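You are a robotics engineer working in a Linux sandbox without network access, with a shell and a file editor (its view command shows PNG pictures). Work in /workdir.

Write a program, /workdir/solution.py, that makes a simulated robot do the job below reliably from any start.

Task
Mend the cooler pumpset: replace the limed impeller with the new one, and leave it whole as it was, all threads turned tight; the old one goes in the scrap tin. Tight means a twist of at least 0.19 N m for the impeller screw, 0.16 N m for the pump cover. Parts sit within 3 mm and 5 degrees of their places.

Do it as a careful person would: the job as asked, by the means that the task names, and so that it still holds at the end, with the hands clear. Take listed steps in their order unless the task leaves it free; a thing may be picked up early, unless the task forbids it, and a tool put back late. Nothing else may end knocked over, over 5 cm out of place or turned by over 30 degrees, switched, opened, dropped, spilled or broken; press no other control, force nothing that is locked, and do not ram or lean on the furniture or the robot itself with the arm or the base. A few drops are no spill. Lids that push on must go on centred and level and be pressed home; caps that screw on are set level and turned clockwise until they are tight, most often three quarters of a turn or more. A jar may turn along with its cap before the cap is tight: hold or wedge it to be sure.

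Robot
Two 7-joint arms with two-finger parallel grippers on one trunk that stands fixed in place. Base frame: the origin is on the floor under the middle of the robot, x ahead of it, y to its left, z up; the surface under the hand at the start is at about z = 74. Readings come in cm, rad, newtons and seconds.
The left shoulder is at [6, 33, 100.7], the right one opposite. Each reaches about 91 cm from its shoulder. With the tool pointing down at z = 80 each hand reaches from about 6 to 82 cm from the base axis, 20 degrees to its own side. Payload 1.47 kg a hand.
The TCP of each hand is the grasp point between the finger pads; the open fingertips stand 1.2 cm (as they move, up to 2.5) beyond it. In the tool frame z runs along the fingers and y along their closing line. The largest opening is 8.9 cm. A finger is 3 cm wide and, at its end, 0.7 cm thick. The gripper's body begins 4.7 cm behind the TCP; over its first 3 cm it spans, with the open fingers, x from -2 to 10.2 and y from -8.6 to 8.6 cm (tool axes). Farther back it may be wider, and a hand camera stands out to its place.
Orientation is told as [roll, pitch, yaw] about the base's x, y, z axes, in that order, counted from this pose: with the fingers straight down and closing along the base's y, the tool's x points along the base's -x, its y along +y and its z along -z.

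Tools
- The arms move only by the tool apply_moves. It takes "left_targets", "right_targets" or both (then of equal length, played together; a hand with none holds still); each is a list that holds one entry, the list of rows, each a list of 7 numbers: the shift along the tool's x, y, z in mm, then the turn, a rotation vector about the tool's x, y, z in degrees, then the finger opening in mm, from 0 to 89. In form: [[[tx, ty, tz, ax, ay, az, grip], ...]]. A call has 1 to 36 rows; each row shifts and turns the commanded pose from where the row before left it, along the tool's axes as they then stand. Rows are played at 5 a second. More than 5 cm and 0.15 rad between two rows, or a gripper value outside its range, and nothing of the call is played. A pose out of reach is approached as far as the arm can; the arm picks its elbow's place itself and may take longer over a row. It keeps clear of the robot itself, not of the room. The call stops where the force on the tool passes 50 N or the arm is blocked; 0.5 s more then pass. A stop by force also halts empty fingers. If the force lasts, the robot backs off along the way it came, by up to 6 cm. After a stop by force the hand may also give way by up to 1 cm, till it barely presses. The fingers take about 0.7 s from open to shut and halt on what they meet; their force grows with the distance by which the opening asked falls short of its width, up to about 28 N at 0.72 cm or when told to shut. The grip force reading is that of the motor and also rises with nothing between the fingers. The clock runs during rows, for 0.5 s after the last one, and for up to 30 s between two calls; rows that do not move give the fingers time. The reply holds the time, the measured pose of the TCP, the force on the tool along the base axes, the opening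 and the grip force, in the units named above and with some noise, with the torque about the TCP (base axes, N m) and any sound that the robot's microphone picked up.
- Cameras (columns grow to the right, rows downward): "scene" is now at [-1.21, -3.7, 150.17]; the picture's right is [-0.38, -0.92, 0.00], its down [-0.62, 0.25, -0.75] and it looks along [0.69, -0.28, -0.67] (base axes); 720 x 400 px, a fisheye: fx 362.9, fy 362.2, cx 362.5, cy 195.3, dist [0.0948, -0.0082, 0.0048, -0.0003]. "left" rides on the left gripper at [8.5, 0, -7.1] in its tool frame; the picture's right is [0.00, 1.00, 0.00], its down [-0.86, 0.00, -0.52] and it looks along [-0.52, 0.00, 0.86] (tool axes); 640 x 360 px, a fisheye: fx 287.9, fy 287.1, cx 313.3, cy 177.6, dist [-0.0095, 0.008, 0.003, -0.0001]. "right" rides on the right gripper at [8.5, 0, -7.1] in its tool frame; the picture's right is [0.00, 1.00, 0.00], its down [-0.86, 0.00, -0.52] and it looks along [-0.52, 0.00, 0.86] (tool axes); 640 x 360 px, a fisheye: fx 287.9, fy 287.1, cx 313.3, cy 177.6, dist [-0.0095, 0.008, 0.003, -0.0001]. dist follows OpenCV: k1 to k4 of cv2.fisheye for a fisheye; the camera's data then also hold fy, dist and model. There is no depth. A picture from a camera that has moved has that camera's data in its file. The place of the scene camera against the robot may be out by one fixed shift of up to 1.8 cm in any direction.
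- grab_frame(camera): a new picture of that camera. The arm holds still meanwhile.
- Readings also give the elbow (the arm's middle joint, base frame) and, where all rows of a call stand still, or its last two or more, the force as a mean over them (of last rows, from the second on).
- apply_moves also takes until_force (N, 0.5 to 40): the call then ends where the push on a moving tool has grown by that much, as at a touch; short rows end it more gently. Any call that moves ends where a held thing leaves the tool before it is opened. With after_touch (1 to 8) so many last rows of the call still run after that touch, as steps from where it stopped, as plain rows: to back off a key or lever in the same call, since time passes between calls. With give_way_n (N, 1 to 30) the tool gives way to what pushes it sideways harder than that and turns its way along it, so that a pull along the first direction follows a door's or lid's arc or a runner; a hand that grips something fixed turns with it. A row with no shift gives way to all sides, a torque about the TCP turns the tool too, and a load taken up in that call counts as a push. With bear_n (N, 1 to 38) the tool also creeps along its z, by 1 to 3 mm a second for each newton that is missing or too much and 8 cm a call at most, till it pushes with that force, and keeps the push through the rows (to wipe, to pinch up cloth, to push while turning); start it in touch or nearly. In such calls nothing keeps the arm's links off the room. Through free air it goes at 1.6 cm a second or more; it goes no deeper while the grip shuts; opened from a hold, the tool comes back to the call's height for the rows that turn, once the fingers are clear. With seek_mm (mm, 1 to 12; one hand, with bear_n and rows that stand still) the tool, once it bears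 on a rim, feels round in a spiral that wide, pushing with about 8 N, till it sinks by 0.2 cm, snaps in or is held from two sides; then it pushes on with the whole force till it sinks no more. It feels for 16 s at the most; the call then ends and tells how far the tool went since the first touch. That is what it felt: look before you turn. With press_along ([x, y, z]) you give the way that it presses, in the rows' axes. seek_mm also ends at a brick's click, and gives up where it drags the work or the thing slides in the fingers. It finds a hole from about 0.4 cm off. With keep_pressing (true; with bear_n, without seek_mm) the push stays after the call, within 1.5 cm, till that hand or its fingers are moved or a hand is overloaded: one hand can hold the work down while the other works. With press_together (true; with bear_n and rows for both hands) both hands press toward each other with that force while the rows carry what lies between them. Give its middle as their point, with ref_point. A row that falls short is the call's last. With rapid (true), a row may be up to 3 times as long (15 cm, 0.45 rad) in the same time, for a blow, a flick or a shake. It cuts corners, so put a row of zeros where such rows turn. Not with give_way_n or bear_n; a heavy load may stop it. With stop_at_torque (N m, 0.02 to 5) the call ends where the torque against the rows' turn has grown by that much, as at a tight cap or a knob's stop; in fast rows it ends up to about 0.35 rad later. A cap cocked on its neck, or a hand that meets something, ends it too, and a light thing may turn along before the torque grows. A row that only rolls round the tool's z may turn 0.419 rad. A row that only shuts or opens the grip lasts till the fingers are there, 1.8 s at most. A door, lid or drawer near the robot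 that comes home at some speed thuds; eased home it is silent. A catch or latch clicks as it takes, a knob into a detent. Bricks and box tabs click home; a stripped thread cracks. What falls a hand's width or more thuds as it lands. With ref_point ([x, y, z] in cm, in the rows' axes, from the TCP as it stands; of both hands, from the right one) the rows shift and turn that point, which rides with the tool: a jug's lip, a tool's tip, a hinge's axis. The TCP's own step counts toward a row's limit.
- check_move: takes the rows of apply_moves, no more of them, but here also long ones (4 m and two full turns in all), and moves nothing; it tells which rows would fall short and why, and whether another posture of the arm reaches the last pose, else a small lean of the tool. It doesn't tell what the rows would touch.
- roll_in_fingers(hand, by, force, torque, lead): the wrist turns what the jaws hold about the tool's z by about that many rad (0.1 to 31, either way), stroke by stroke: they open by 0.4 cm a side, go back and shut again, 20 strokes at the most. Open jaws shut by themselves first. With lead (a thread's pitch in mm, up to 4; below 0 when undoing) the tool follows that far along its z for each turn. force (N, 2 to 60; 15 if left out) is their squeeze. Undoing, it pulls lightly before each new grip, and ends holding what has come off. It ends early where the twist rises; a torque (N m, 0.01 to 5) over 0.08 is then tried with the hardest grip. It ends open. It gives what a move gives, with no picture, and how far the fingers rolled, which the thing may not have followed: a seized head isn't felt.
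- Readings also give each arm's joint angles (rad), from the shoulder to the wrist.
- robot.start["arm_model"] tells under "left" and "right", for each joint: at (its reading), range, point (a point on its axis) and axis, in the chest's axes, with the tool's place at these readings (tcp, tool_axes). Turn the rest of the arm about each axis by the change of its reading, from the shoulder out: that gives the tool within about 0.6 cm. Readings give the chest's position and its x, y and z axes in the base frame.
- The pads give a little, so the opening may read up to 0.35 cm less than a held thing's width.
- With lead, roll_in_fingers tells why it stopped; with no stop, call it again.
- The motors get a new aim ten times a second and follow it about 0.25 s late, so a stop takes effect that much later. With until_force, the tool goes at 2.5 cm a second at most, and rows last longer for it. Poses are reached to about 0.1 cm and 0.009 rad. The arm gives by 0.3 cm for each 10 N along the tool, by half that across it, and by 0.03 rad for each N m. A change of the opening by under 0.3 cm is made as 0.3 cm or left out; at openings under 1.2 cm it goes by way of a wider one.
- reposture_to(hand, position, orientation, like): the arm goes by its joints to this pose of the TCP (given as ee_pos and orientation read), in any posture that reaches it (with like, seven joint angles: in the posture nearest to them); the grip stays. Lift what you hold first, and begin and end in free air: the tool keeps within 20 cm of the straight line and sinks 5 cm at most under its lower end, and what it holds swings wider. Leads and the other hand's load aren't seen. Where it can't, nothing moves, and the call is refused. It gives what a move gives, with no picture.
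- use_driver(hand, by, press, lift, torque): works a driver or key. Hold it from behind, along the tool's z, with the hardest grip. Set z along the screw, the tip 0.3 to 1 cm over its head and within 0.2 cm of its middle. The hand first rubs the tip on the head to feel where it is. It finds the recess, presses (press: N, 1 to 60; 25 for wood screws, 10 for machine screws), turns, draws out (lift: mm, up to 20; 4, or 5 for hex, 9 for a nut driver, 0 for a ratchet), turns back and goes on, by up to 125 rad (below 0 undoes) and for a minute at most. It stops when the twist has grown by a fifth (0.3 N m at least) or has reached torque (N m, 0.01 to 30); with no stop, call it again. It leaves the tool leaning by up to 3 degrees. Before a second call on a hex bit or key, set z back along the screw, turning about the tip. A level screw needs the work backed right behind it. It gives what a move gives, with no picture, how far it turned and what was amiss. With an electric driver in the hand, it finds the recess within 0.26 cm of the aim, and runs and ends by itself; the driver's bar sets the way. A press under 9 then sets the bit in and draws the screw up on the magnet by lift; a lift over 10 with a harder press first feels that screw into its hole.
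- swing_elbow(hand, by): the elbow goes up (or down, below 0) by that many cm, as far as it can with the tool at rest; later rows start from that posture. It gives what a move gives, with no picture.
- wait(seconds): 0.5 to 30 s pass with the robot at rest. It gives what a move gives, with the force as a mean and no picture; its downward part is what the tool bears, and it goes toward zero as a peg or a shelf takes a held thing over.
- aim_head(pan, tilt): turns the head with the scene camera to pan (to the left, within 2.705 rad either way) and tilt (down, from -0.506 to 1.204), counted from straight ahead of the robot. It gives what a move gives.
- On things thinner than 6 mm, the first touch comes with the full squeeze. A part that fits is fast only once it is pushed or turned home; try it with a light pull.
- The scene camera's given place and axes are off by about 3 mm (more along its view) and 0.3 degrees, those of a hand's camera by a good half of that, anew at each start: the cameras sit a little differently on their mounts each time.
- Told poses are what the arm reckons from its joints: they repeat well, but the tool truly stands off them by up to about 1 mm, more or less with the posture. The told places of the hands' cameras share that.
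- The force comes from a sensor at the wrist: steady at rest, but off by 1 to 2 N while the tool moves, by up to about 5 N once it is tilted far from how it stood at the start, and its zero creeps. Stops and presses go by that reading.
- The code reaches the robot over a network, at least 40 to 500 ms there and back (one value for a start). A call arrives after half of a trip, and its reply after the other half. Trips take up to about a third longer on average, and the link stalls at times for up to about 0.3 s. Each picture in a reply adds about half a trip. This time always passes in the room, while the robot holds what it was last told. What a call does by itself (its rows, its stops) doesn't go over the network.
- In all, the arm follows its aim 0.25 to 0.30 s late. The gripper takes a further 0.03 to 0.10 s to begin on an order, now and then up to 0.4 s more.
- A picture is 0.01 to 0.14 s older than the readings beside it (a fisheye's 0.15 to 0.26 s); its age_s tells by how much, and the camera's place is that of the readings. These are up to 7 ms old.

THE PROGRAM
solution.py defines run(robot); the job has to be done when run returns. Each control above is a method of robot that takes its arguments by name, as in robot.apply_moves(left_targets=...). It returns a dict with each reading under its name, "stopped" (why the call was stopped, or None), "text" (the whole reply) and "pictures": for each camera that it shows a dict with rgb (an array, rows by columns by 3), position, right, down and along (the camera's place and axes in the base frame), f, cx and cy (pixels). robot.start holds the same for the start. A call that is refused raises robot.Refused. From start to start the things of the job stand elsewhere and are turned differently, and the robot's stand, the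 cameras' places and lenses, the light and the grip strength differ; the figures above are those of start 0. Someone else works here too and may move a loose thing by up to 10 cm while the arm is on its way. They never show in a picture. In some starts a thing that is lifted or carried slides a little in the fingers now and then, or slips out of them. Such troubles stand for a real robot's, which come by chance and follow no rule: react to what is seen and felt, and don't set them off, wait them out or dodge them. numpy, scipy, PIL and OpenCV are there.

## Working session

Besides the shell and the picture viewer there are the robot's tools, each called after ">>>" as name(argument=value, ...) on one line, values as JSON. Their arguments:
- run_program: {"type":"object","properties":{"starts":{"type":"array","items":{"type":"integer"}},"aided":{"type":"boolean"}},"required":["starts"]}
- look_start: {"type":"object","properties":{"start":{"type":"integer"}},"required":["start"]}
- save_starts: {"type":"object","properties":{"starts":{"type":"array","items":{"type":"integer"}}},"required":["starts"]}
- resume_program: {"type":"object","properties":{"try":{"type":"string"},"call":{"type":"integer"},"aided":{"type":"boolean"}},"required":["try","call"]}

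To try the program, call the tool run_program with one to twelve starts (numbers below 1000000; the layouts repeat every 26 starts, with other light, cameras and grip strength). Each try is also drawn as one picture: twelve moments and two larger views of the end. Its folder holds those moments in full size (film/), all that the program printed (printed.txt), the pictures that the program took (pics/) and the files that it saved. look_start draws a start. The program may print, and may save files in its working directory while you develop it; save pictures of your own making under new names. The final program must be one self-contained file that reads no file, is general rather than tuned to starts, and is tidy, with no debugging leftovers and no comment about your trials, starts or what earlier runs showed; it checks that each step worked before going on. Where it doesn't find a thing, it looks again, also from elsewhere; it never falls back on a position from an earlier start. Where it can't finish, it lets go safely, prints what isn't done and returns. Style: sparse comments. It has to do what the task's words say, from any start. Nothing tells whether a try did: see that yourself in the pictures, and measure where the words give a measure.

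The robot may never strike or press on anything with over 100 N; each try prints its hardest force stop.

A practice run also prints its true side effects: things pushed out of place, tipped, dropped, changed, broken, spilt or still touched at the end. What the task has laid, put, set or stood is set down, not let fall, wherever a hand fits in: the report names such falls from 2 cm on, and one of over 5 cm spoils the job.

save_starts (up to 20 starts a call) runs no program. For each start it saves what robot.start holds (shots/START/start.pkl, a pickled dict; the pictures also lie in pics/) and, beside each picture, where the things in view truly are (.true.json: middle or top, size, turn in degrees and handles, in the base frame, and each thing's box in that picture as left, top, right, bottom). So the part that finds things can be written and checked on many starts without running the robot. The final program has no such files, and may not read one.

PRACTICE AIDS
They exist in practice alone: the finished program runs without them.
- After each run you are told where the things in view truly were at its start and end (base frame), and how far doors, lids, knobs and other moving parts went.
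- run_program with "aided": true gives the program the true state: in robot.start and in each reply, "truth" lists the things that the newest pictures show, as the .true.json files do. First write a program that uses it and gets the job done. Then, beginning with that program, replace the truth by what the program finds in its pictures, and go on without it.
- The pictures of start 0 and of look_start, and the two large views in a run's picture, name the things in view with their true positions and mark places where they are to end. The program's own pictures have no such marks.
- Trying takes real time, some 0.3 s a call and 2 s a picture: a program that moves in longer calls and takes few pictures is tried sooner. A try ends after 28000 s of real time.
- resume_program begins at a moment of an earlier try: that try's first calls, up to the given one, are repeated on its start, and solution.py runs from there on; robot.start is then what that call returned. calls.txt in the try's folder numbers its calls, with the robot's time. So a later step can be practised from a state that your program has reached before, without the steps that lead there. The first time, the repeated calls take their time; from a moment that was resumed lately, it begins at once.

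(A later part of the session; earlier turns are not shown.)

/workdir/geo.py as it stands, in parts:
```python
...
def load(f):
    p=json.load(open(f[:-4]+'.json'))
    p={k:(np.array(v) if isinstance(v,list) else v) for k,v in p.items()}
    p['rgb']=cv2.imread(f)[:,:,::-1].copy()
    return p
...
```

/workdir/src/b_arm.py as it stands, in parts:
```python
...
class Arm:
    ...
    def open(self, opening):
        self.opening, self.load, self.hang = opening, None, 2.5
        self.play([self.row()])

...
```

```bash
cd /workdir; wc -l solution.py; cut -c1-250 runs/017_start1/printed.txt | head -130; ls -la --time-style=full-iso runs/017_start*/
```

```text
831 solution.py
   >> STEP survey
1 t2.3 L r8  [35.99, 36.05, 111.0] [-15.7  -7.1  21.7] F [0.4, -0.4, 0.3] Tz 0.01 w 8.89 j7 -2.628 
        T new impeller [47.8, -23.1, 75.4] tilt 0 yaw 95.0 
        T pump cover [65.0, -10.0, 90.6] tilt 0 yaw -90.0 
        T pump strainer [65.0, -10.0, 91.3] tilt 0 yaw -90.0 
        T stubby screwdriver [69.0, -36.6, 79.5] tilt 83 yaw 90.0 
2 t3.8 L aim_head {'pan': 0.0, 'tilt': 0.9} [36.01, 36.02, 111.01] [-15.6  -7.1  21.7] F [0.3, -0.3, 0.0] Tz 0.0 w 8.89 j7 -2.628 
3 grab_frame {'camera': 'scene'}
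4 grab_frame {'camera': 'left'}
5 grab_frame {'camera': 'right'}
   >> survey strainer [ 64.82 -10.56  87.5 ] 0.79
   >> survey screwdriver [ 68.29 -37.13  74.76] 0.75
   >> survey new impeller [ 47.51 -23.4   74.  ] 0.76
   >> survey scrap tin [59.75 18.   74.  ] 0.65
   >> STEP remove_strainer
6 t10.2 R r12  [64.99, -10.83, 99.51] [ -0.1   0.  -84.6] F [0.2, -0.5, 0.0] Tz 0.01 w 5.38 j7 -1.562 
        T scrap tin [60.7, 18.5, 75.6] tilt 0 yaw -53.0 
        T leaflet [93.1, 15.3, 87.3] tilt 0 yaw -77.0 
7 grab_frame {'camera': 'right'}
   >> sight strainer [ 64.84 -10.11  87.5 ] 0.98
8 t11.5 R r1  [64.79, -10.16, 98.46] [ -0.1   0.  -84.5] F [0.0, -0.2, 0.2] Tz 0.0 w 5.38 j7 -1.557 
9 t13.2 R r1  [64.77, -10.07, 98.46] [ -0.1   0.  -84.5] F [0.1, -0.3, 0.1] Tz 0.0 w 0.0 j7 -1.553 
10 t16.4 R r15 {'until_force': 2.0} [64.8, -10.05, 97.47] [ -0.1   0.  -84.5] F [-0.2, -0.4, 0.3] Tz 0.0 w 0.0 j7 -1.557 stopped in row 12 (right hand): TOUCH stopped in row 12 (right hand): the force on the tool changed by as much as was asked; the 
11 t17.3 R r1  [64.85, -10.14, 98.72] [  0.3   0.  -84.5] F [0.3, 0.1, 0.2] Tz -0.01 w 0.0 j7 -1.552 
   >> top strainer -0.07
12 t18.7 R r1  [64.86, -10.19, 98.75] [  0.3  -0.1 -84.5] F [0.2, 0.0, -0.1] Tz 0.0 w 4.8 j7 -1.552 
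13 t20.6 R r6 {'until_force': 5.0} [64.88, -10.03, 96.1] [ -0.2   0.  -84. ] F [0.1, -0.1, 0.1] Tz 0.0 w 4.8 j7 -1.569 
14 t21.8 R r2  [64.75, -10.17, 96.04] [ -0.2   0.  -83.5] F [0.1, 0.1, 0.3] Tz 0.0 w 4.8 j7 -1.578 
15 t22.9 R r2  [64.88, -10.14, 96.13] [  0.3   0.  -83.5] F [-0.1, 0.1, -0.1] Tz 0.0 w 4.8 j7 -1.578 
16 t24.0 R r2  [64.87, -10.05, 96.01] [ -0.2   0.  -84.2] F [0.4, -0.1, 0.2] Tz 0.0 w 4.8 j7 -1.564 
17 t25.4 R r1  [64.95, -10.05, 96.05] [ -0.1   0.  -84.2] F [2.7, 0.5, -0.1] Tz 0.01 w 2.77 j7 -1.566 
18 t27.5 R r6  [64.82, -10.09, 96.14] [0.  0.1 5.8] F [0.0, 0.0, -0.1] Tz 0.0 w 4.17 j7 -3.04 
19 t28.7 R r2  [65.01, -10.04, 96.01] [-0.1  0.1  6.5] F [-0.1, 0.1, -0.2] Tz 0.01 w 4.17 j7 -3.053 
20 t30.1 R r1  [64.99, -10.02, 96.01] [0.  0.1 6.4] F [-0.2, 0.4, -0.2] Tz -0.05 w 2.77 j7 -3.051 
   >> pump [ 64.95 -10.02  73.93]
21 t32.2 R r6  [64.99, -10.11, 96.02] [  0.1   0.  -83.6] F [-0.4, -0.1, -0.4] Tz -0.01 w 4.17 j7 -1.578 
22 t33.3 R r2  [64.9, -9.98, 96.02] [  0.1   0.  -83.6] F [-0.2, 0.0, -0.3] Tz 0.0 w 4.17 j7 -1.574 
23 t34.5 R r2  [65.0, -9.98, 96.12] [  0.1   0.  -83.6] F [-0.5, -0.1, -0.5] Tz 0.0 w 4.17 j7 -1.574 
24 t35.6 R r2  [64.91, -10.11, 96.14] [ -0.4   0.1 -84.1] F [-0.2, 0.0, -0.3] Tz 0.0 w 4.17 j7 -1.567 
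25 t37.0 R r1  [64.94, -10.1, 96.15] [ -0.3   0.1 -84.1] F [1.2, 0.4, 0.2] Tz 0.01 w 2.77 j7 -1.567 
26 t39.1 R r6  [64.92, -10.09, 96.11] [0.  0.5 6.1] F [0.0, 0.1, -0.3] Tz 0.0 w 4.17 j7 -3.046 
27 t40.3 R r2  [64.92, -10.0, 96.03] [-0.1 -0.1  6.5] F [0.0, 0.0, -0.1] Tz 0.0 w 4.17 j7 -3.051 
28 t42.0 R r1  [64.93, -10.04, 96.05] [-0.1 -0.1  6.4] F [-0.1, -0.2, -0.1] Tz -0.06 w 2.77 j7 -3.049 
   >> pump [ 64.93 -10.04  73.93]
29 t45.1 R r12  [64.96, -10.02, 99.39] [-0.1 -0.1  6.5] F [0.2, -0.3, -0.4] Tz 0.0 w 2.77 j7 -3.037  heard: pop
        T pump strainer [65.0, -10.0, 94.7] tilt 0 yaw -90.0 rel [-0.03  0.02  4.69]
30 t48.9 R r15  [46.0, -9.96, 83.64] [0.1 0.1 6.1] F [-0.4, 0.0, -0.2] Tz 0.0 w 2.77 j7 -2.838 
        T pump strainer [46.1, -9.9, 78.9] tilt 0 yaw -90.0 rel [-0.12  0.04  4.74]
31 t51.1 R r8 {'until_force': 2.5} [45.98, -9.85, 82.55] [0.1 0.1 6.5] F [-0.1, -0.3, 0.5] Tz -0.01 w 2.77 j7 -2.857 stopped in row 8 (right hand): TOUCH stopped in row 8 (right hand): the force on the tool changed by as much as was asked; the comman
        T pump strainer [46.0, -9.8, 77.8] tilt 0 yaw -90.0 rel [-0.04  0.04  4.75]
   >> put strainer [ 46. -10.  74.] -0.1
32 t52.3 R r1  [45.97, -9.86, 82.55] [0.1 0.1 6.5] F [-0.4, -0.3, 0.6] Tz 0.0 w 4.37 j7 -2.857 
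33 t53.4 R r2  [45.96, -9.88, 85.56] [ 0.2 -0.1  6.6] F [-0.3, -0.1, 0.3] Tz -0.01 w 4.37 j7 -2.813 
   >> STEP remove_cover
34 t59.2 R r25  [64.93, -10.11, 95.37] [ 0.1 -0.3 66.3] F [-0.3, -0.2, 0.0] Tz 0.0 w 6.75 j7 2.173 
35 t60.5 R r3  [64.93, -10.11, 95.38] [ 0.1 -0.3 66.3] F [-0.5, -0.1, -0.1] Tz 0.0 w 6.44 j7 2.173 
36 t61.8 R r3  [64.95, -10.05, 91.18] [-0.1  0.2 66.4] F [-0.4, -0.1, -0.3] Tz 0.0 w 6.44 j7 2.164 
37 t63.8 R r1  [64.92, -10.06, 91.21] [ 0.   0.2 66.3] F [-0.4, -0.1, -0.2] Tz 0.0 w 5.62 j7 2.164 
38 t67.1 R r13  [64.93, -10.07, 91.45] [-0.2  0.2  6.3] F [0.0, -0.1, -2.1] Tz 0.0 w 5.62 j7 -2.761 
        T pump cover [65.0, -10.0, 90.9] tilt 0 yaw -150.0 rel [-0.08  0.06  0.55]
39 t68.3 R r1  [64.98, -10.02, 91.53] [-0.2  0.2  6.3] F [-0.5, 0.0, 0.3] Tz 0.0 w 6.79 j7 -2.761 
40 t69.4 R r2  [64.95, -10.01, 93.73] [-0.2  0.2  6.3] F [-0.6, 0.1, 0.1] Tz 0.0 w 6.79 j7 -2.766 
41 t73.4 R r15  [64.91, -10.03, 93.64] [-0.2  0.5 66.3] F [-0.6, 0.2, 0.1] Tz 0.0 w 4.02 j7 2.189 
42 t74.4 R r1  [64.92, -10.06, 93.74] [ 0.1  0.  66.3] F [-0.4, 0.1, -0.3] Tz -0.01 w 4.02 j7 2.183 
43 t75.5 R r1  [64.97, -10.04, 93.72] [ 0.2  0.  66.3] F [-2.5, 0.3, 0.2] Tz 0.01 w 2.96 j7 2.183 
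44 t79.0 R r13  [64.97, -10.06, 93.94] [0.  0.2 6.2] F [0.5, -0.1, 0.3] Tz -0.03 w 2.96 j7 -2.772 
        T pump cover [65.0, -10.0, 91.1] tilt 0 yaw 149.0 rel [-0.05  0.06  2.84]
45 t82.9 R r15  [64.97, -10.09, 93.98] [ 0.2 -0.4 66.4] F [-0.3, 0.0, 0.2] Tz -0.01 w 3.98 j7 2.175 
46 t83.8 R r1  [64.97, -9.99, 93.97] [ 0.   0.1 66.5] F [-0.3, -0.1, 0.0] Tz 0.01 w 3.98 j7 2.18 
47 t85.0 R r1  [64.97, -9.98, 93.97] [ 0.  0. 66.] F [-0.5, 0.1, 0.2] Tz 0.02 w 2.96 j7 2.187 
48 t88.3 R r13  [64.97, -10.02, 94.23] [-0.1 -0.2  6.6] F [2.2, -1.4, -0.2] Tz 0.0 w 2.96 j7 -2.766 
        T pump cover [65.0, -10.0, 91.4] tilt 0 yaw 90.0 rel [-0.02  0.02  2.83]
49 t90.1 R r5 {'until_force': 3.5} [64.93, -9.97, 94.61] [0.  0.  6.4] F [0.0, -0.6, -0.4] Tz 0.0 w 2.96 j7 -2.765 
        T pump cover [64.9, -9.9, 91.7] tilt 0 yaw 90.0 rel [0.02 0.07 2.91]
50 t91.6 R r4  [64.95, -10.08, 97.86] [0.1 0.1 6.4] F [-0.2, 0.0, -0.4] Tz 0.0 w 2.96 j7 -2.772 
        T pump cover [64.9, -10.0, 95.0] tilt 0 yaw 90.0 rel [0.04 0.08 2.86]
51 t95.6 R r16  [46.06, 4.03, 79.8] [ 0.  -0.1  6.5] F [-0.4, 0.5, 0.1] Tz 0.0 w 2.96 j7 -2.316 
        T pump cover [46.0, 4.1, 76.9] tilt 0 yaw 90.0 rel [0.06 0.08 2.9 ]
52 t98.0 R r8 {'until_force': 2.5} [46.03, 4.0, 78.77] [-0.5  0.   5.9] F [-0.1, 0.2, 0.3] Tz 0.0 w 2.96 j7 -2.295 stopped in row 8 (right hand): TOUCH stopped in row 8 (right hand): the force on the tool changed by as much as was asked; the commande
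        T pump cover [46.0, 4.1, 75.9] tilt 0 yaw 89.0 rel [0.02 0.13 2.87]
   >> put cover [46.  4. 74.] -0.03
53 t99.1 R r1  [46.02, 4.0, 78.77] [-0.5  0.   5.9] F [-0.4, 0.2, -0.2] Tz 0.0 w 4.56 j7 -2.295 
54 t100.2 R r2  [46.02, 4.01, 81.79] [-0.4  0.   5.9] F [-0.3, 0.2, 0.1] Tz 0.0 w 4.56 j7 -2.314 
   >> STEP loosen_screw
   >> plan screwdriver 0.0 Pose(p=array([ 68.29, -37.13,  81.95]), yaw=np.float64(-108.79327774979095), tilt=array([ 0., -0.,  0.]))
55 t105.6 R r23  [68.37, -37.06, 87.8] [  -0.1    0.  -108.8] F [-0.4, 0.2, 0.0] Tz 0.01 w 5.26 j7 -1.307 
        T oil can [101.0, -52.0, 83.3] tilt 0 yaw 70.0 
56 grab_frame {'camera': 'right'}
   >> sight screwdriver [ 68.78 -36.93  74.76] 0.96
57 t107.2 R r2  [68.82, -36.92, 84.52] [   0.     0.  -108.7] F [-0.4, -0.4, -0.2] Tz 0.0 w 5.26 j7 -1.304 
58 t109.1 R r6 {'until_force': 5.0} [68.79, -36.97, 81.94] [   0.     0.  -108.8] F [-0.7, 0.1, -0.4] Tz 0.01 w 5.26 j7 -1.318 
59 t110.2 R r2  [68.78, -36.96, 81.92] [   0.     0.  -108.7] F [-0.2, -0.2, 0.0] Tz 0.0 w 5.26 j7 -1.318 
60 t111.4 R r2  [68.79, -36.82, 81.92] [   0.     0.  -108.7] F [-0.5, 0.1, -0.2] Tz 0.0 w 5.26 j7 -1.316 
61 t112.5 R r2  [68.8, -36.92, 82.05] [   0.     0.  -108.7] F [-0.1, 0.3, 0.2] Tz 0.0 w 5.26 j7 -1.318 
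62 t113.7 R r1  [68.8, -36.92, 82.06] [   0.     0.  -108.7] F [-0.6, 0.4, 0.2] Tz 0.0 w 3.59 j7 -1.318 
        T stubby screwdriver [68.9, -36.6, 79.5] tilt 83 yaw 78.0 rel [ 0.34 -0.01  2.56]
63 t114.9 R r1  [68.8, -36.92, 82.06] [   0.     0.  -108.7] F [-0.8, 0.4, 0.1] Tz 0.0 w 5.07 j7 -1.318 
        T stubby screwdriver [69.0, -36.6, 79.5] tilt 83 yaw 91.0 rel [0.37 0.09 2.56]
Traceback (most recent call last):
  File "solution.py", line 828, in run
    _run(_Spy(robot))
    ~~~~^^^^^^^^^^^^^
  File "solution.py", line 783, in run
    step()
    ~~~~^^
  File "solution.py", line 674, in loosen_screw
    self.drive(-140)
    ~~~~~~~~~~^^^^^^
  File "solution.py", line 650, in drive
    home = self.take(arm, part)
  File "solution.py", line 523, in take
    pose = self.centre(arm, part, pose)
  File "solution.py", line 495, in centre
    raise Trouble(f'the fingers missed the {part.name}')
<run_path>.Trouble: the fingers missed the screwdriver

runs/017_start1/:
total 1252
drwxr-xr-x  4 agent agent    4096 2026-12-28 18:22:04.681996967 +0000 .
drwxr-xr-x 18 agent agent    4096 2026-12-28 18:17:45.049987478 +0000 ..
-rw-r--r--  1 agent agent    1440 1970-01-01 00:00:00.000000000 +0000 calls.txt
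drwxr-xr-x  2 agent agent    4096 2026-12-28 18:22:04.665996967 +0000 film
-rw-r--r--  1 agent agent 1211357 1970-01-01 00:00:00.000000000 +0000 film.png
drwxr-xr-x  2 agent agent    4096 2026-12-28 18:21:38.787734077 +0000 pics
-rw-r--r--  1 agent agent    9438 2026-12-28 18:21:34.857995877 +0000 printed.txt
-rw-r--r--  1 agent agent   36538 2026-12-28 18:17:44.785650464 +0000 solution.py

runs/017_start4/:
total 1272
drwxr-xr-x  4 agent agent    4096 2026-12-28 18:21:57.997996723 +0000 .
drwxr-xr-x 18 agent agent    4096 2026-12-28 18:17:45.049987478 +0000 ..
-rw-r--r--  1 agent agent    1053 1970-01-01 00:00:00.000000000 +0000 calls.txt
drwxr-xr-x  2 agent agent    4096 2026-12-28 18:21:57.985996722 +0000 film
-rw-r--r--  1 agent agent 1233751 1970-01-01 00:00:00.000000000 +0000 film.png
drwxr-xr-x  2 agent agent    4096 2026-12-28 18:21:23.752072753 +0000 pics
-rw-r--r--  1 agent agent    8006 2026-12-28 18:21:20.175208636 +0000 printed.txt
-rw-r--r--  1 agent agent   36538 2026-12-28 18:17:45.055990238 +0000 solution.py
```

```bash
cd /workdir && cut -c1-250 runs/017_start4/printed.txt | head -90; cat runs/017_start4/calls.txt | head -20 | cut -c1-200; python3 -c "
import pickle
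d=pickle.load(open('/workdir/shots/4/start.pkl','rb')); print(d['arm_model'])
"
```

```text
   >> STEP survey
1 t4.4 R r15  [39.89, -54.48, 116.3] [ -0.2   0.  -20.7] F [-0.2, -0.3, 0.2] Tz 0.01 w 8.88 j7 -3.056 
        T new impeller [51.9, 1.9, 75.4] tilt 0 yaw 11.0 
        T pump cover [65.0, 5.0, 90.6] tilt 0 yaw -90.0 
        T pump strainer [65.0, 5.0, 91.3] tilt 0 yaw -90.0 
2 t6.2 L r6  [35.96, 35.99, 110.98] [-15.5  -6.7  21.8] F [0.0, -0.2, 0.0] Tz 0.02 w 8.88 j7 -2.157 
3 t7.6 L aim_head {'pan': 0.0, 'tilt': 0.9} [35.97, 35.97, 110.97] [-15.5  -6.7  21.7] F [-0.1, -0.3, 0.2] Tz 0.03 w 8.88 j7 -2.157 
4 grab_frame {'camera': 'scene'}
5 grab_frame {'camera': 'left'}
6 grab_frame {'camera': 'right'}
   >> survey strainer [65.57  4.69 87.5 ] 0.87
   >> survey screwdriver [ 69.38 -22.14  74.76] 0.73
   >> survey new impeller [52.17  1.66 74.  ] 0.7
   >> survey scrap tin [67.75 35.38 74.  ] 0.72
   >> STEP remove_strainer
7 t14.8 L r20  [65.54, 4.63, 99.66] [   0.    -0.1 -160.4] F [-0.4, -0.2, -0.1] Tz 0.01 w 5.4 j7 0.649 
        T stubby screwdriver [69.0, -21.6, 79.5] tilt 83 yaw 90.0 
        T leaflet [93.5, 27.4, 87.3] tilt 0 yaw -75.0 
        T scrap tin [67.1, 35.5, 75.6] tilt 0 yaw -121.0 
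8 grab_frame {'camera': 'left'}
   >> sight strainer [65.    4.88 87.5 ] 0.66
9 t15.8 L r1  [65.06, 4.89, 98.48] [   0.     0.  -160.5] F [0.0, -0.3, 0.1] Tz 0.0 w 5.4 j7 0.639 
10 t17.1 L r1  [65.06, 4.89, 98.51] [   0.1    0.  -160.5] F [0.1, -0.2, 0.3] Tz 0.0 w 0.0 j7 0.639 
11 t19.8 L r15 {'until_force': 2.0} [65.06, 4.88, 97.55] [   0.1    0.  -160.5] F [0.1, -0.1, 0.6] Tz 0.01 w 0.0 j7 0.637 stopped in row 11 (left hand): TOUCH stopped in row 11 (left hand): the force on the tool changed by as much as was asked; the c
12 t20.7 L r1  [64.96, 4.9, 98.68] [  -0.2    0.2 -160.5] F [0.2, 0.3, -0.1] Tz 0.01 w 0.0 j7 0.644 
   >> top strainer 0.01
13 t21.9 L r1  [64.97, 4.94, 98.77] [  -0.3    0.3 -160.5] F [-0.1, -0.2, 0.0] Tz 0.0 w 4.75 j7 0.644 
14 t23.7 L r6 {'until_force': 5.0} [64.97, 4.83, 96.16] [   0.1    0.1 -160.5] F [0.1, -0.2, 0.3] Tz 0.01 w 4.75 j7 0.634 
15 t24.8 L r2  [64.99, 4.87, 96.17] [   0.1    0.1 -160.5] F [0.1, -0.2, 0.4] Tz 0.01 w 4.75 j7 0.634 
16 t26.0 L r1  [65.01, 4.98, 96.21] [  -0.1   -0.3 -160.4] F [-2.0, 2.0, 0.5] Tz 0.0 w 2.81 j7 0.634 
17 t28.0 L r6  [65.03, 4.9, 96.13] [ -0.2  -0.1 -70.3] F [0.1, 0.2, 0.3] Tz 0.0 w 4.15 j7 2.126 
18 t29.0 L r2  [65.01, 4.88, 96.15] [ -0.2  -0.1 -70.4] F [0.0, 0.1, 0.3] Tz 0.0 w 4.15 j7 2.124 
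19 t30.1 L r1  [65.06, 4.88, 96.17] [  0.    0.  -70.4] F [3.1, -1.0, 0.1] Tz -0.02 w 2.81 j7 2.126 
   >> pump [65.02  4.98 74.01]
20 t32.9 L r11  [64.93, 5.02, 99.48] [ -0.1   0.1 -70.4] F [0.0, 0.0, -0.3] Tz 0.0 w 2.81 j7 2.145  heard: pop
        T pump strainer [64.9, 5.1, 94.6] tilt 0 yaw -90.0 rel [0.08 0.01 4.88]
21 t37.3 L r15  [48.11, 16.02, 83.68] [  0.2   0.2 -70.8] F [-0.3, 0.0, -0.2] Tz 0.0 w 2.81 j7 2.096 
        T pump strainer [48.0, 16.2, 78.8] tilt 0 yaw -90.0 rel [ 0.19 -0.06  4.88]
22 t39.4 L r8 {'until_force': 2.5} [48.01, 16.03, 82.69] [  0.   -0.2 -70.3] F [0.1, 0.0, -0.1] Tz 0.0 w 2.81 j7 2.072 stopped in row 7 (left hand): TOUCH stopped in row 7 (left hand): the force on the tool changed by as much as was asked; the comman
        T pump strainer [47.9, 16.1, 77.8] tilt 0 yaw -90.0 rel [ 0.12 -0.08  4.89]
   >> put strainer [48. 16. 74.] 0.04
23 t41.2 L r1  [48.01, 16.03, 82.69] [  0.   -0.2 -70.3] F [0.1, -0.1, -0.1] Tz 0.01 w 4.37 j7 2.072 
24 t42.3 L r2  [48.02, 16.05, 85.57] [  0.   -0.3 -70.3] F [-0.1, -0.3, 0.1] Tz 0.0 w 4.37 j7 2.149 
   >> STEP remove_cover
25 t47.9 L r25  [65.04, 4.99, 95.52] [  0.3   0.  -10.2] F [0.2, -0.1, 0.0] Tz 0.01 w 6.77 j7 -2.519 
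26 t49.1 L r3  [65.03, 4.99, 95.53] [  0.3   0.  -10.7] F [0.0, -0.1, 0.0] Tz 0.02 w 6.43 j7 -2.525 
27 t50.4 L r3  [65.02, 4.92, 91.28] [ -0.1  -0.1 -10.2] F [0.2, 0.0, 0.3] Tz 0.0 w 6.43 j7 -2.494 
28 t52.0 L r1  [65.04, 5.05, 91.29] [  0.1  -0.1 -10.2] F [2.5, 0.9, 0.2] Tz -0.06 w 5.52 j7 -2.494 
29 t55.2 L r13  [65.04, 5.01, 91.55] [  0.2   0.  -70.1] F [-0.6, 3.2, 1.2] Tz -0.03 w 5.52 j7 2.686 
        T pump cover [65.0, 5.0, 90.9] tilt 0 yaw -150.0 rel [ 0.   -0.04  0.65]
30 t56.2 L r1  [65.01, 4.97, 91.53] [  0.2   0.  -70.1] F [0.1, -0.3, 0.0] Tz 0.01 w 6.84 j7 2.688 
31 t57.3 L r2  [65.01, 4.94, 93.78] [  0.2  -0.1 -70.1] F [0.1, -0.1, 0.2] Tz 0.01 w 6.84 j7 2.674 
32 t61.3 L r15  [65.05, 4.89, 93.8] [ -0.2   0.  -10.7] F [0.1, -0.2, 0.0] Tz 0.01 w 3.91 j7 -2.426 
33 t62.1 L r1  [65.02, 5.06, 93.76] [ -0.2   0.  -10. ] F [0.1, -0.1, 0.1] Tz 0.02 w 3.91 j7 -2.416 
34 t63.2 L r1  [65.02, 5.07, 93.71] [ -0.2   0.  -10. ] F [-0.1, -0.3, 0.3] Tz 0.01 w 2.95 j7 -2.414 
35 t66.4 L r13  [65.04, 5.06, 93.96] [  0.1  -0.2 -69.8] F [3.9, -1.8, 0.3] Tz -0.03 w 2.95 j7 2.697 
        T pump cover [65.0, 5.0, 91.1] tilt 0 yaw 151.0 rel [-0.03 -0.06  2.86]
36 t70.2 L r15  [64.99, 5.07, 93.94] [ -0.1   0.  -10.9] F [0.1, -0.3, 0.2] Tz 0.02 w 3.96 j7 -2.428 
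37 t71.1 L r1  [64.97, 4.97, 94.09] [ -0.1  -0.1 -10.3] F [0.0, -0.2, 0.1] Tz 0.01 w 3.96 j7 -2.419 
38 t72.3 L r1  [64.99, 5.04, 94.09] [  0.   -0.1 -10.2] F [0.2, 1.9, 0.6] Tz 0.01 w 2.93 j7 -2.419 
39 t75.5 L r13  [65.02, 5.0, 94.29] [  0.4   0.4 -70.2] F [-0.1, 2.0, -0.4] Tz 0.0 w 2.93 j7 2.697 
        T pump cover [65.0, 5.0, 91.3] tilt 1 yaw 91.0 rel [-0.01 -0.04  2.99]
40 t77.2 L r5 {'until_force': 3.5} [64.97, 4.95, 94.7] [  0.3   0.2 -70.4] F [-0.1, -0.2, -0.2] Tz 0.01 w 2.93 j7 2.691 
        T pump cover [65.0, 4.9, 91.7] tilt 0 yaw 90.0 rel [-0.07 -0.    3.  ]
41 t78.6 L r4  [65.1, 5.03, 98.07] [ -0.1   0.  -69.9] F [0.1, -0.4, 0.1] Tz 0.01 w 2.93 j7 2.707 
        T pump cover [65.1, 5.0, 95.1] tilt 0 yaw 91.0 rel [-0.03 -0.    2.97]
42 t80.4 L r16  [57.99, -2.81, 98.24] [  0.   -0.1 -79.5] F [0.1, -0.2, 0.0] Tz 0.02 w 2.93 j7 2.84  left hand out of reach, approached as far as the arm can: row 6 (row 6: joint 1 at its end (1 is at the shoulder); short by 2.5 cm and 0.035 rad)
        T pump cover [58.0, -2.9, 95.2] tilt 0 yaw 81.0 rel [-0.08 -0.01  3.04]
43 t88.3 L r36 {'until_force': 2.5} [55.63, -5.68, 92.06] [ -0.1  -0.4 -83.1] F [0.4, -0.1, 0.0] Tz 0.01 w 2.93 j7 2.887 
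        T pump cover [55.6, -5.7, 89.1] tilt 0 yaw 78.0 rel [ 0.   -0.03  2.96]
44 t96.1 L r36 {'until_force': 2.5} [53.27, -8.21, 86.14] [ -0.1  -0.4 -86.5] F [0.0, -0.4, 0.0] Tz 0.01 w 2.93 j7 2.922  left hand out of reach, approached as far as the arm can: row 36 (row 36: joint 1 at its end (1 is at the shoulder); short by 0.
        T pump cover [53.2, -8.3, 83.2] tilt 0 yaw 74.0 rel [-0.06 -0.07  2.94]
45 t97.9 L r36 {'until_force': 2.5} [53.09, -8.46, 85.37] [ -0.1  -0.3 -86.5] F [-0.2, -0.4, 0.2] Tz 0.01 w 2.93 j7 2.939  left hand out of reach, approached as far as the arm can: row 6 (row 6: joint 1 at its end (1 is at the shoulder); short by 0.4
        T pump cover [53.1, -8.5, 82.4] tilt 0 yaw 74.0 rel [-0.03  0.01  2.97]
46 t99.4 L r9 {'until_force': 2.5} [52.99, -8.58, 84.86] [ -0.1  -0.4 -86.5] F [-0.2, -0.4, 0.0] Tz 0.01 w 2.93 j7 2.937  left hand out of reach, approached as far as the arm can: row 4 (row 4: joint 1 at its end (1 is at the shoulder); short by 0.3 
        T pump cover [52.9, -8.6, 81.9] tilt 0 yaw 74.0 rel [ 0.01 -0.09  2.96]
   >> put cover [ 50. -12.  74.] 6.06
Traceback (most recent call last):
  File "solution.py", line 828, in run
    _run(_Spy(robot))
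    ~~~~^^^^^^^^^^^^^
  File "solution.py", line 783, in run
    step()
    ~~~~^^
  File "solution.py", line 646, in remove_cover
    self.put_aside(arm)
    ~~~~~~~~~~~~~~^^^^^
  File "solution.py", line 546, in put_aside
    self.put(arm, spot, Pose(spot, arm.pose.yaw), step)
    ~~~~~~~~^^^^^^^^^^^^^^^^^^^^^^^^^^^^^^^^^^^^^^^^^^^
1 4.4 s apply_moves
2 6.2 s apply_moves
3 7.6 s aim_head
4 7.6 s grab_frame
5 7.7 s grab_frame
6 7.8 s grab_frame
7 14.8 s apply_moves
8 14.8 s grab_frame
9 15.8 s apply_moves
10 17.1 s apply_moves
11 19.8 s apply_moves
12 20.7 s apply_moves
13 21.9 s apply_moves
14 23.7 s apply_moves
15 24.8 s apply_moves
16 26.0 s apply_moves
17 28.0 s apply_moves
18 29.0 s apply_moves
19 30.1 s apply_moves
20 32.9 s apply_moves
{'left': {'at': [1.44897, -0.8765, -0.73217, 2.08043, -0.55222, 1.75667, -2.32635], 'range': [[-3.05433, 3.05433], [-2.02458, 2.05949], [-3.05433, 3.05433], [-0.05236, 3.15905], [-3.05433, 3.05433], [-1.65806, 3.10669], [-3.05433, 3.05433]], 'point': [[6.0, 33.0, 0.0], [6.0, 33.0, 0.0], [3.26, 55.35, 18.75], [7.05, 53.3, 21.75], [32.27, 32.54, 34.64], [32.27, 32.54, 34.64], [37.53, 27.02, 24.95]], 'axis': [[0.0, 0.0, -1.0], [0.9926, 0.1215, 0.0], [0.0934, -0.7629, -0.6398], [0.6862, 0.5149, -0.5138], [-0.6753, 0.7135, -0.1869], [0.726, 0.6876, 0.0019], [-0.0028, 0.0002, 1.0]], 'slides': [False, False, False, False, False, False, False], 'tcp': [37.57, 27.02, 9.97], 'tool_axes': [[-1.0, -0.0027, -0.0028], [-0.0027, 1.0, -0.0002], [0.0028, -0.0002, -1.0]]}, 'right': {'at': [-1.05191, -0.23248, 0.40404, 1.69629, 0.0918, 1.66016, 2.4925], 'range': [[-3.05433, 3.05433], [-2.02458, 2.05949], [-3.05433, 3.05433], [-0.05236, 3.15905], [-3.05433, 3.05433], [-1.65806, 3.10669], [-3.05433, 3.05433]], 'point': [[6.0, -33.0, 0.0], [6.0, -33.0,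 0.0], [2.65, -27.14, 28.51], [6.77, -30.2, 29.62], [33.82, -49.86, 40.34], [33.82, -49.86, 40.34], [39.87, -54.45, 30.63]], 'axis': [[0.0, 0.0, 1.0], [0.8684, 0.4959, 0.0], [-0.1142, 0.2, 0.9731], [0.6088, 0.7881, -0.0905], [0.7932, -0.6026, 0.0884], [0.6049, 0.7963, 0.0007], [-0.0002, 0.0011, -1.0]], 'slides': [False, False, False, False, False, False, False], 'tcp': [39.87, -54.43, 15.65], 'tool_axes': [[-1.0, 0.0006, 0.0002], [0.0006, 1.0, 0.0011], [-0.0002, 0.0011, -1.0]]}}
```

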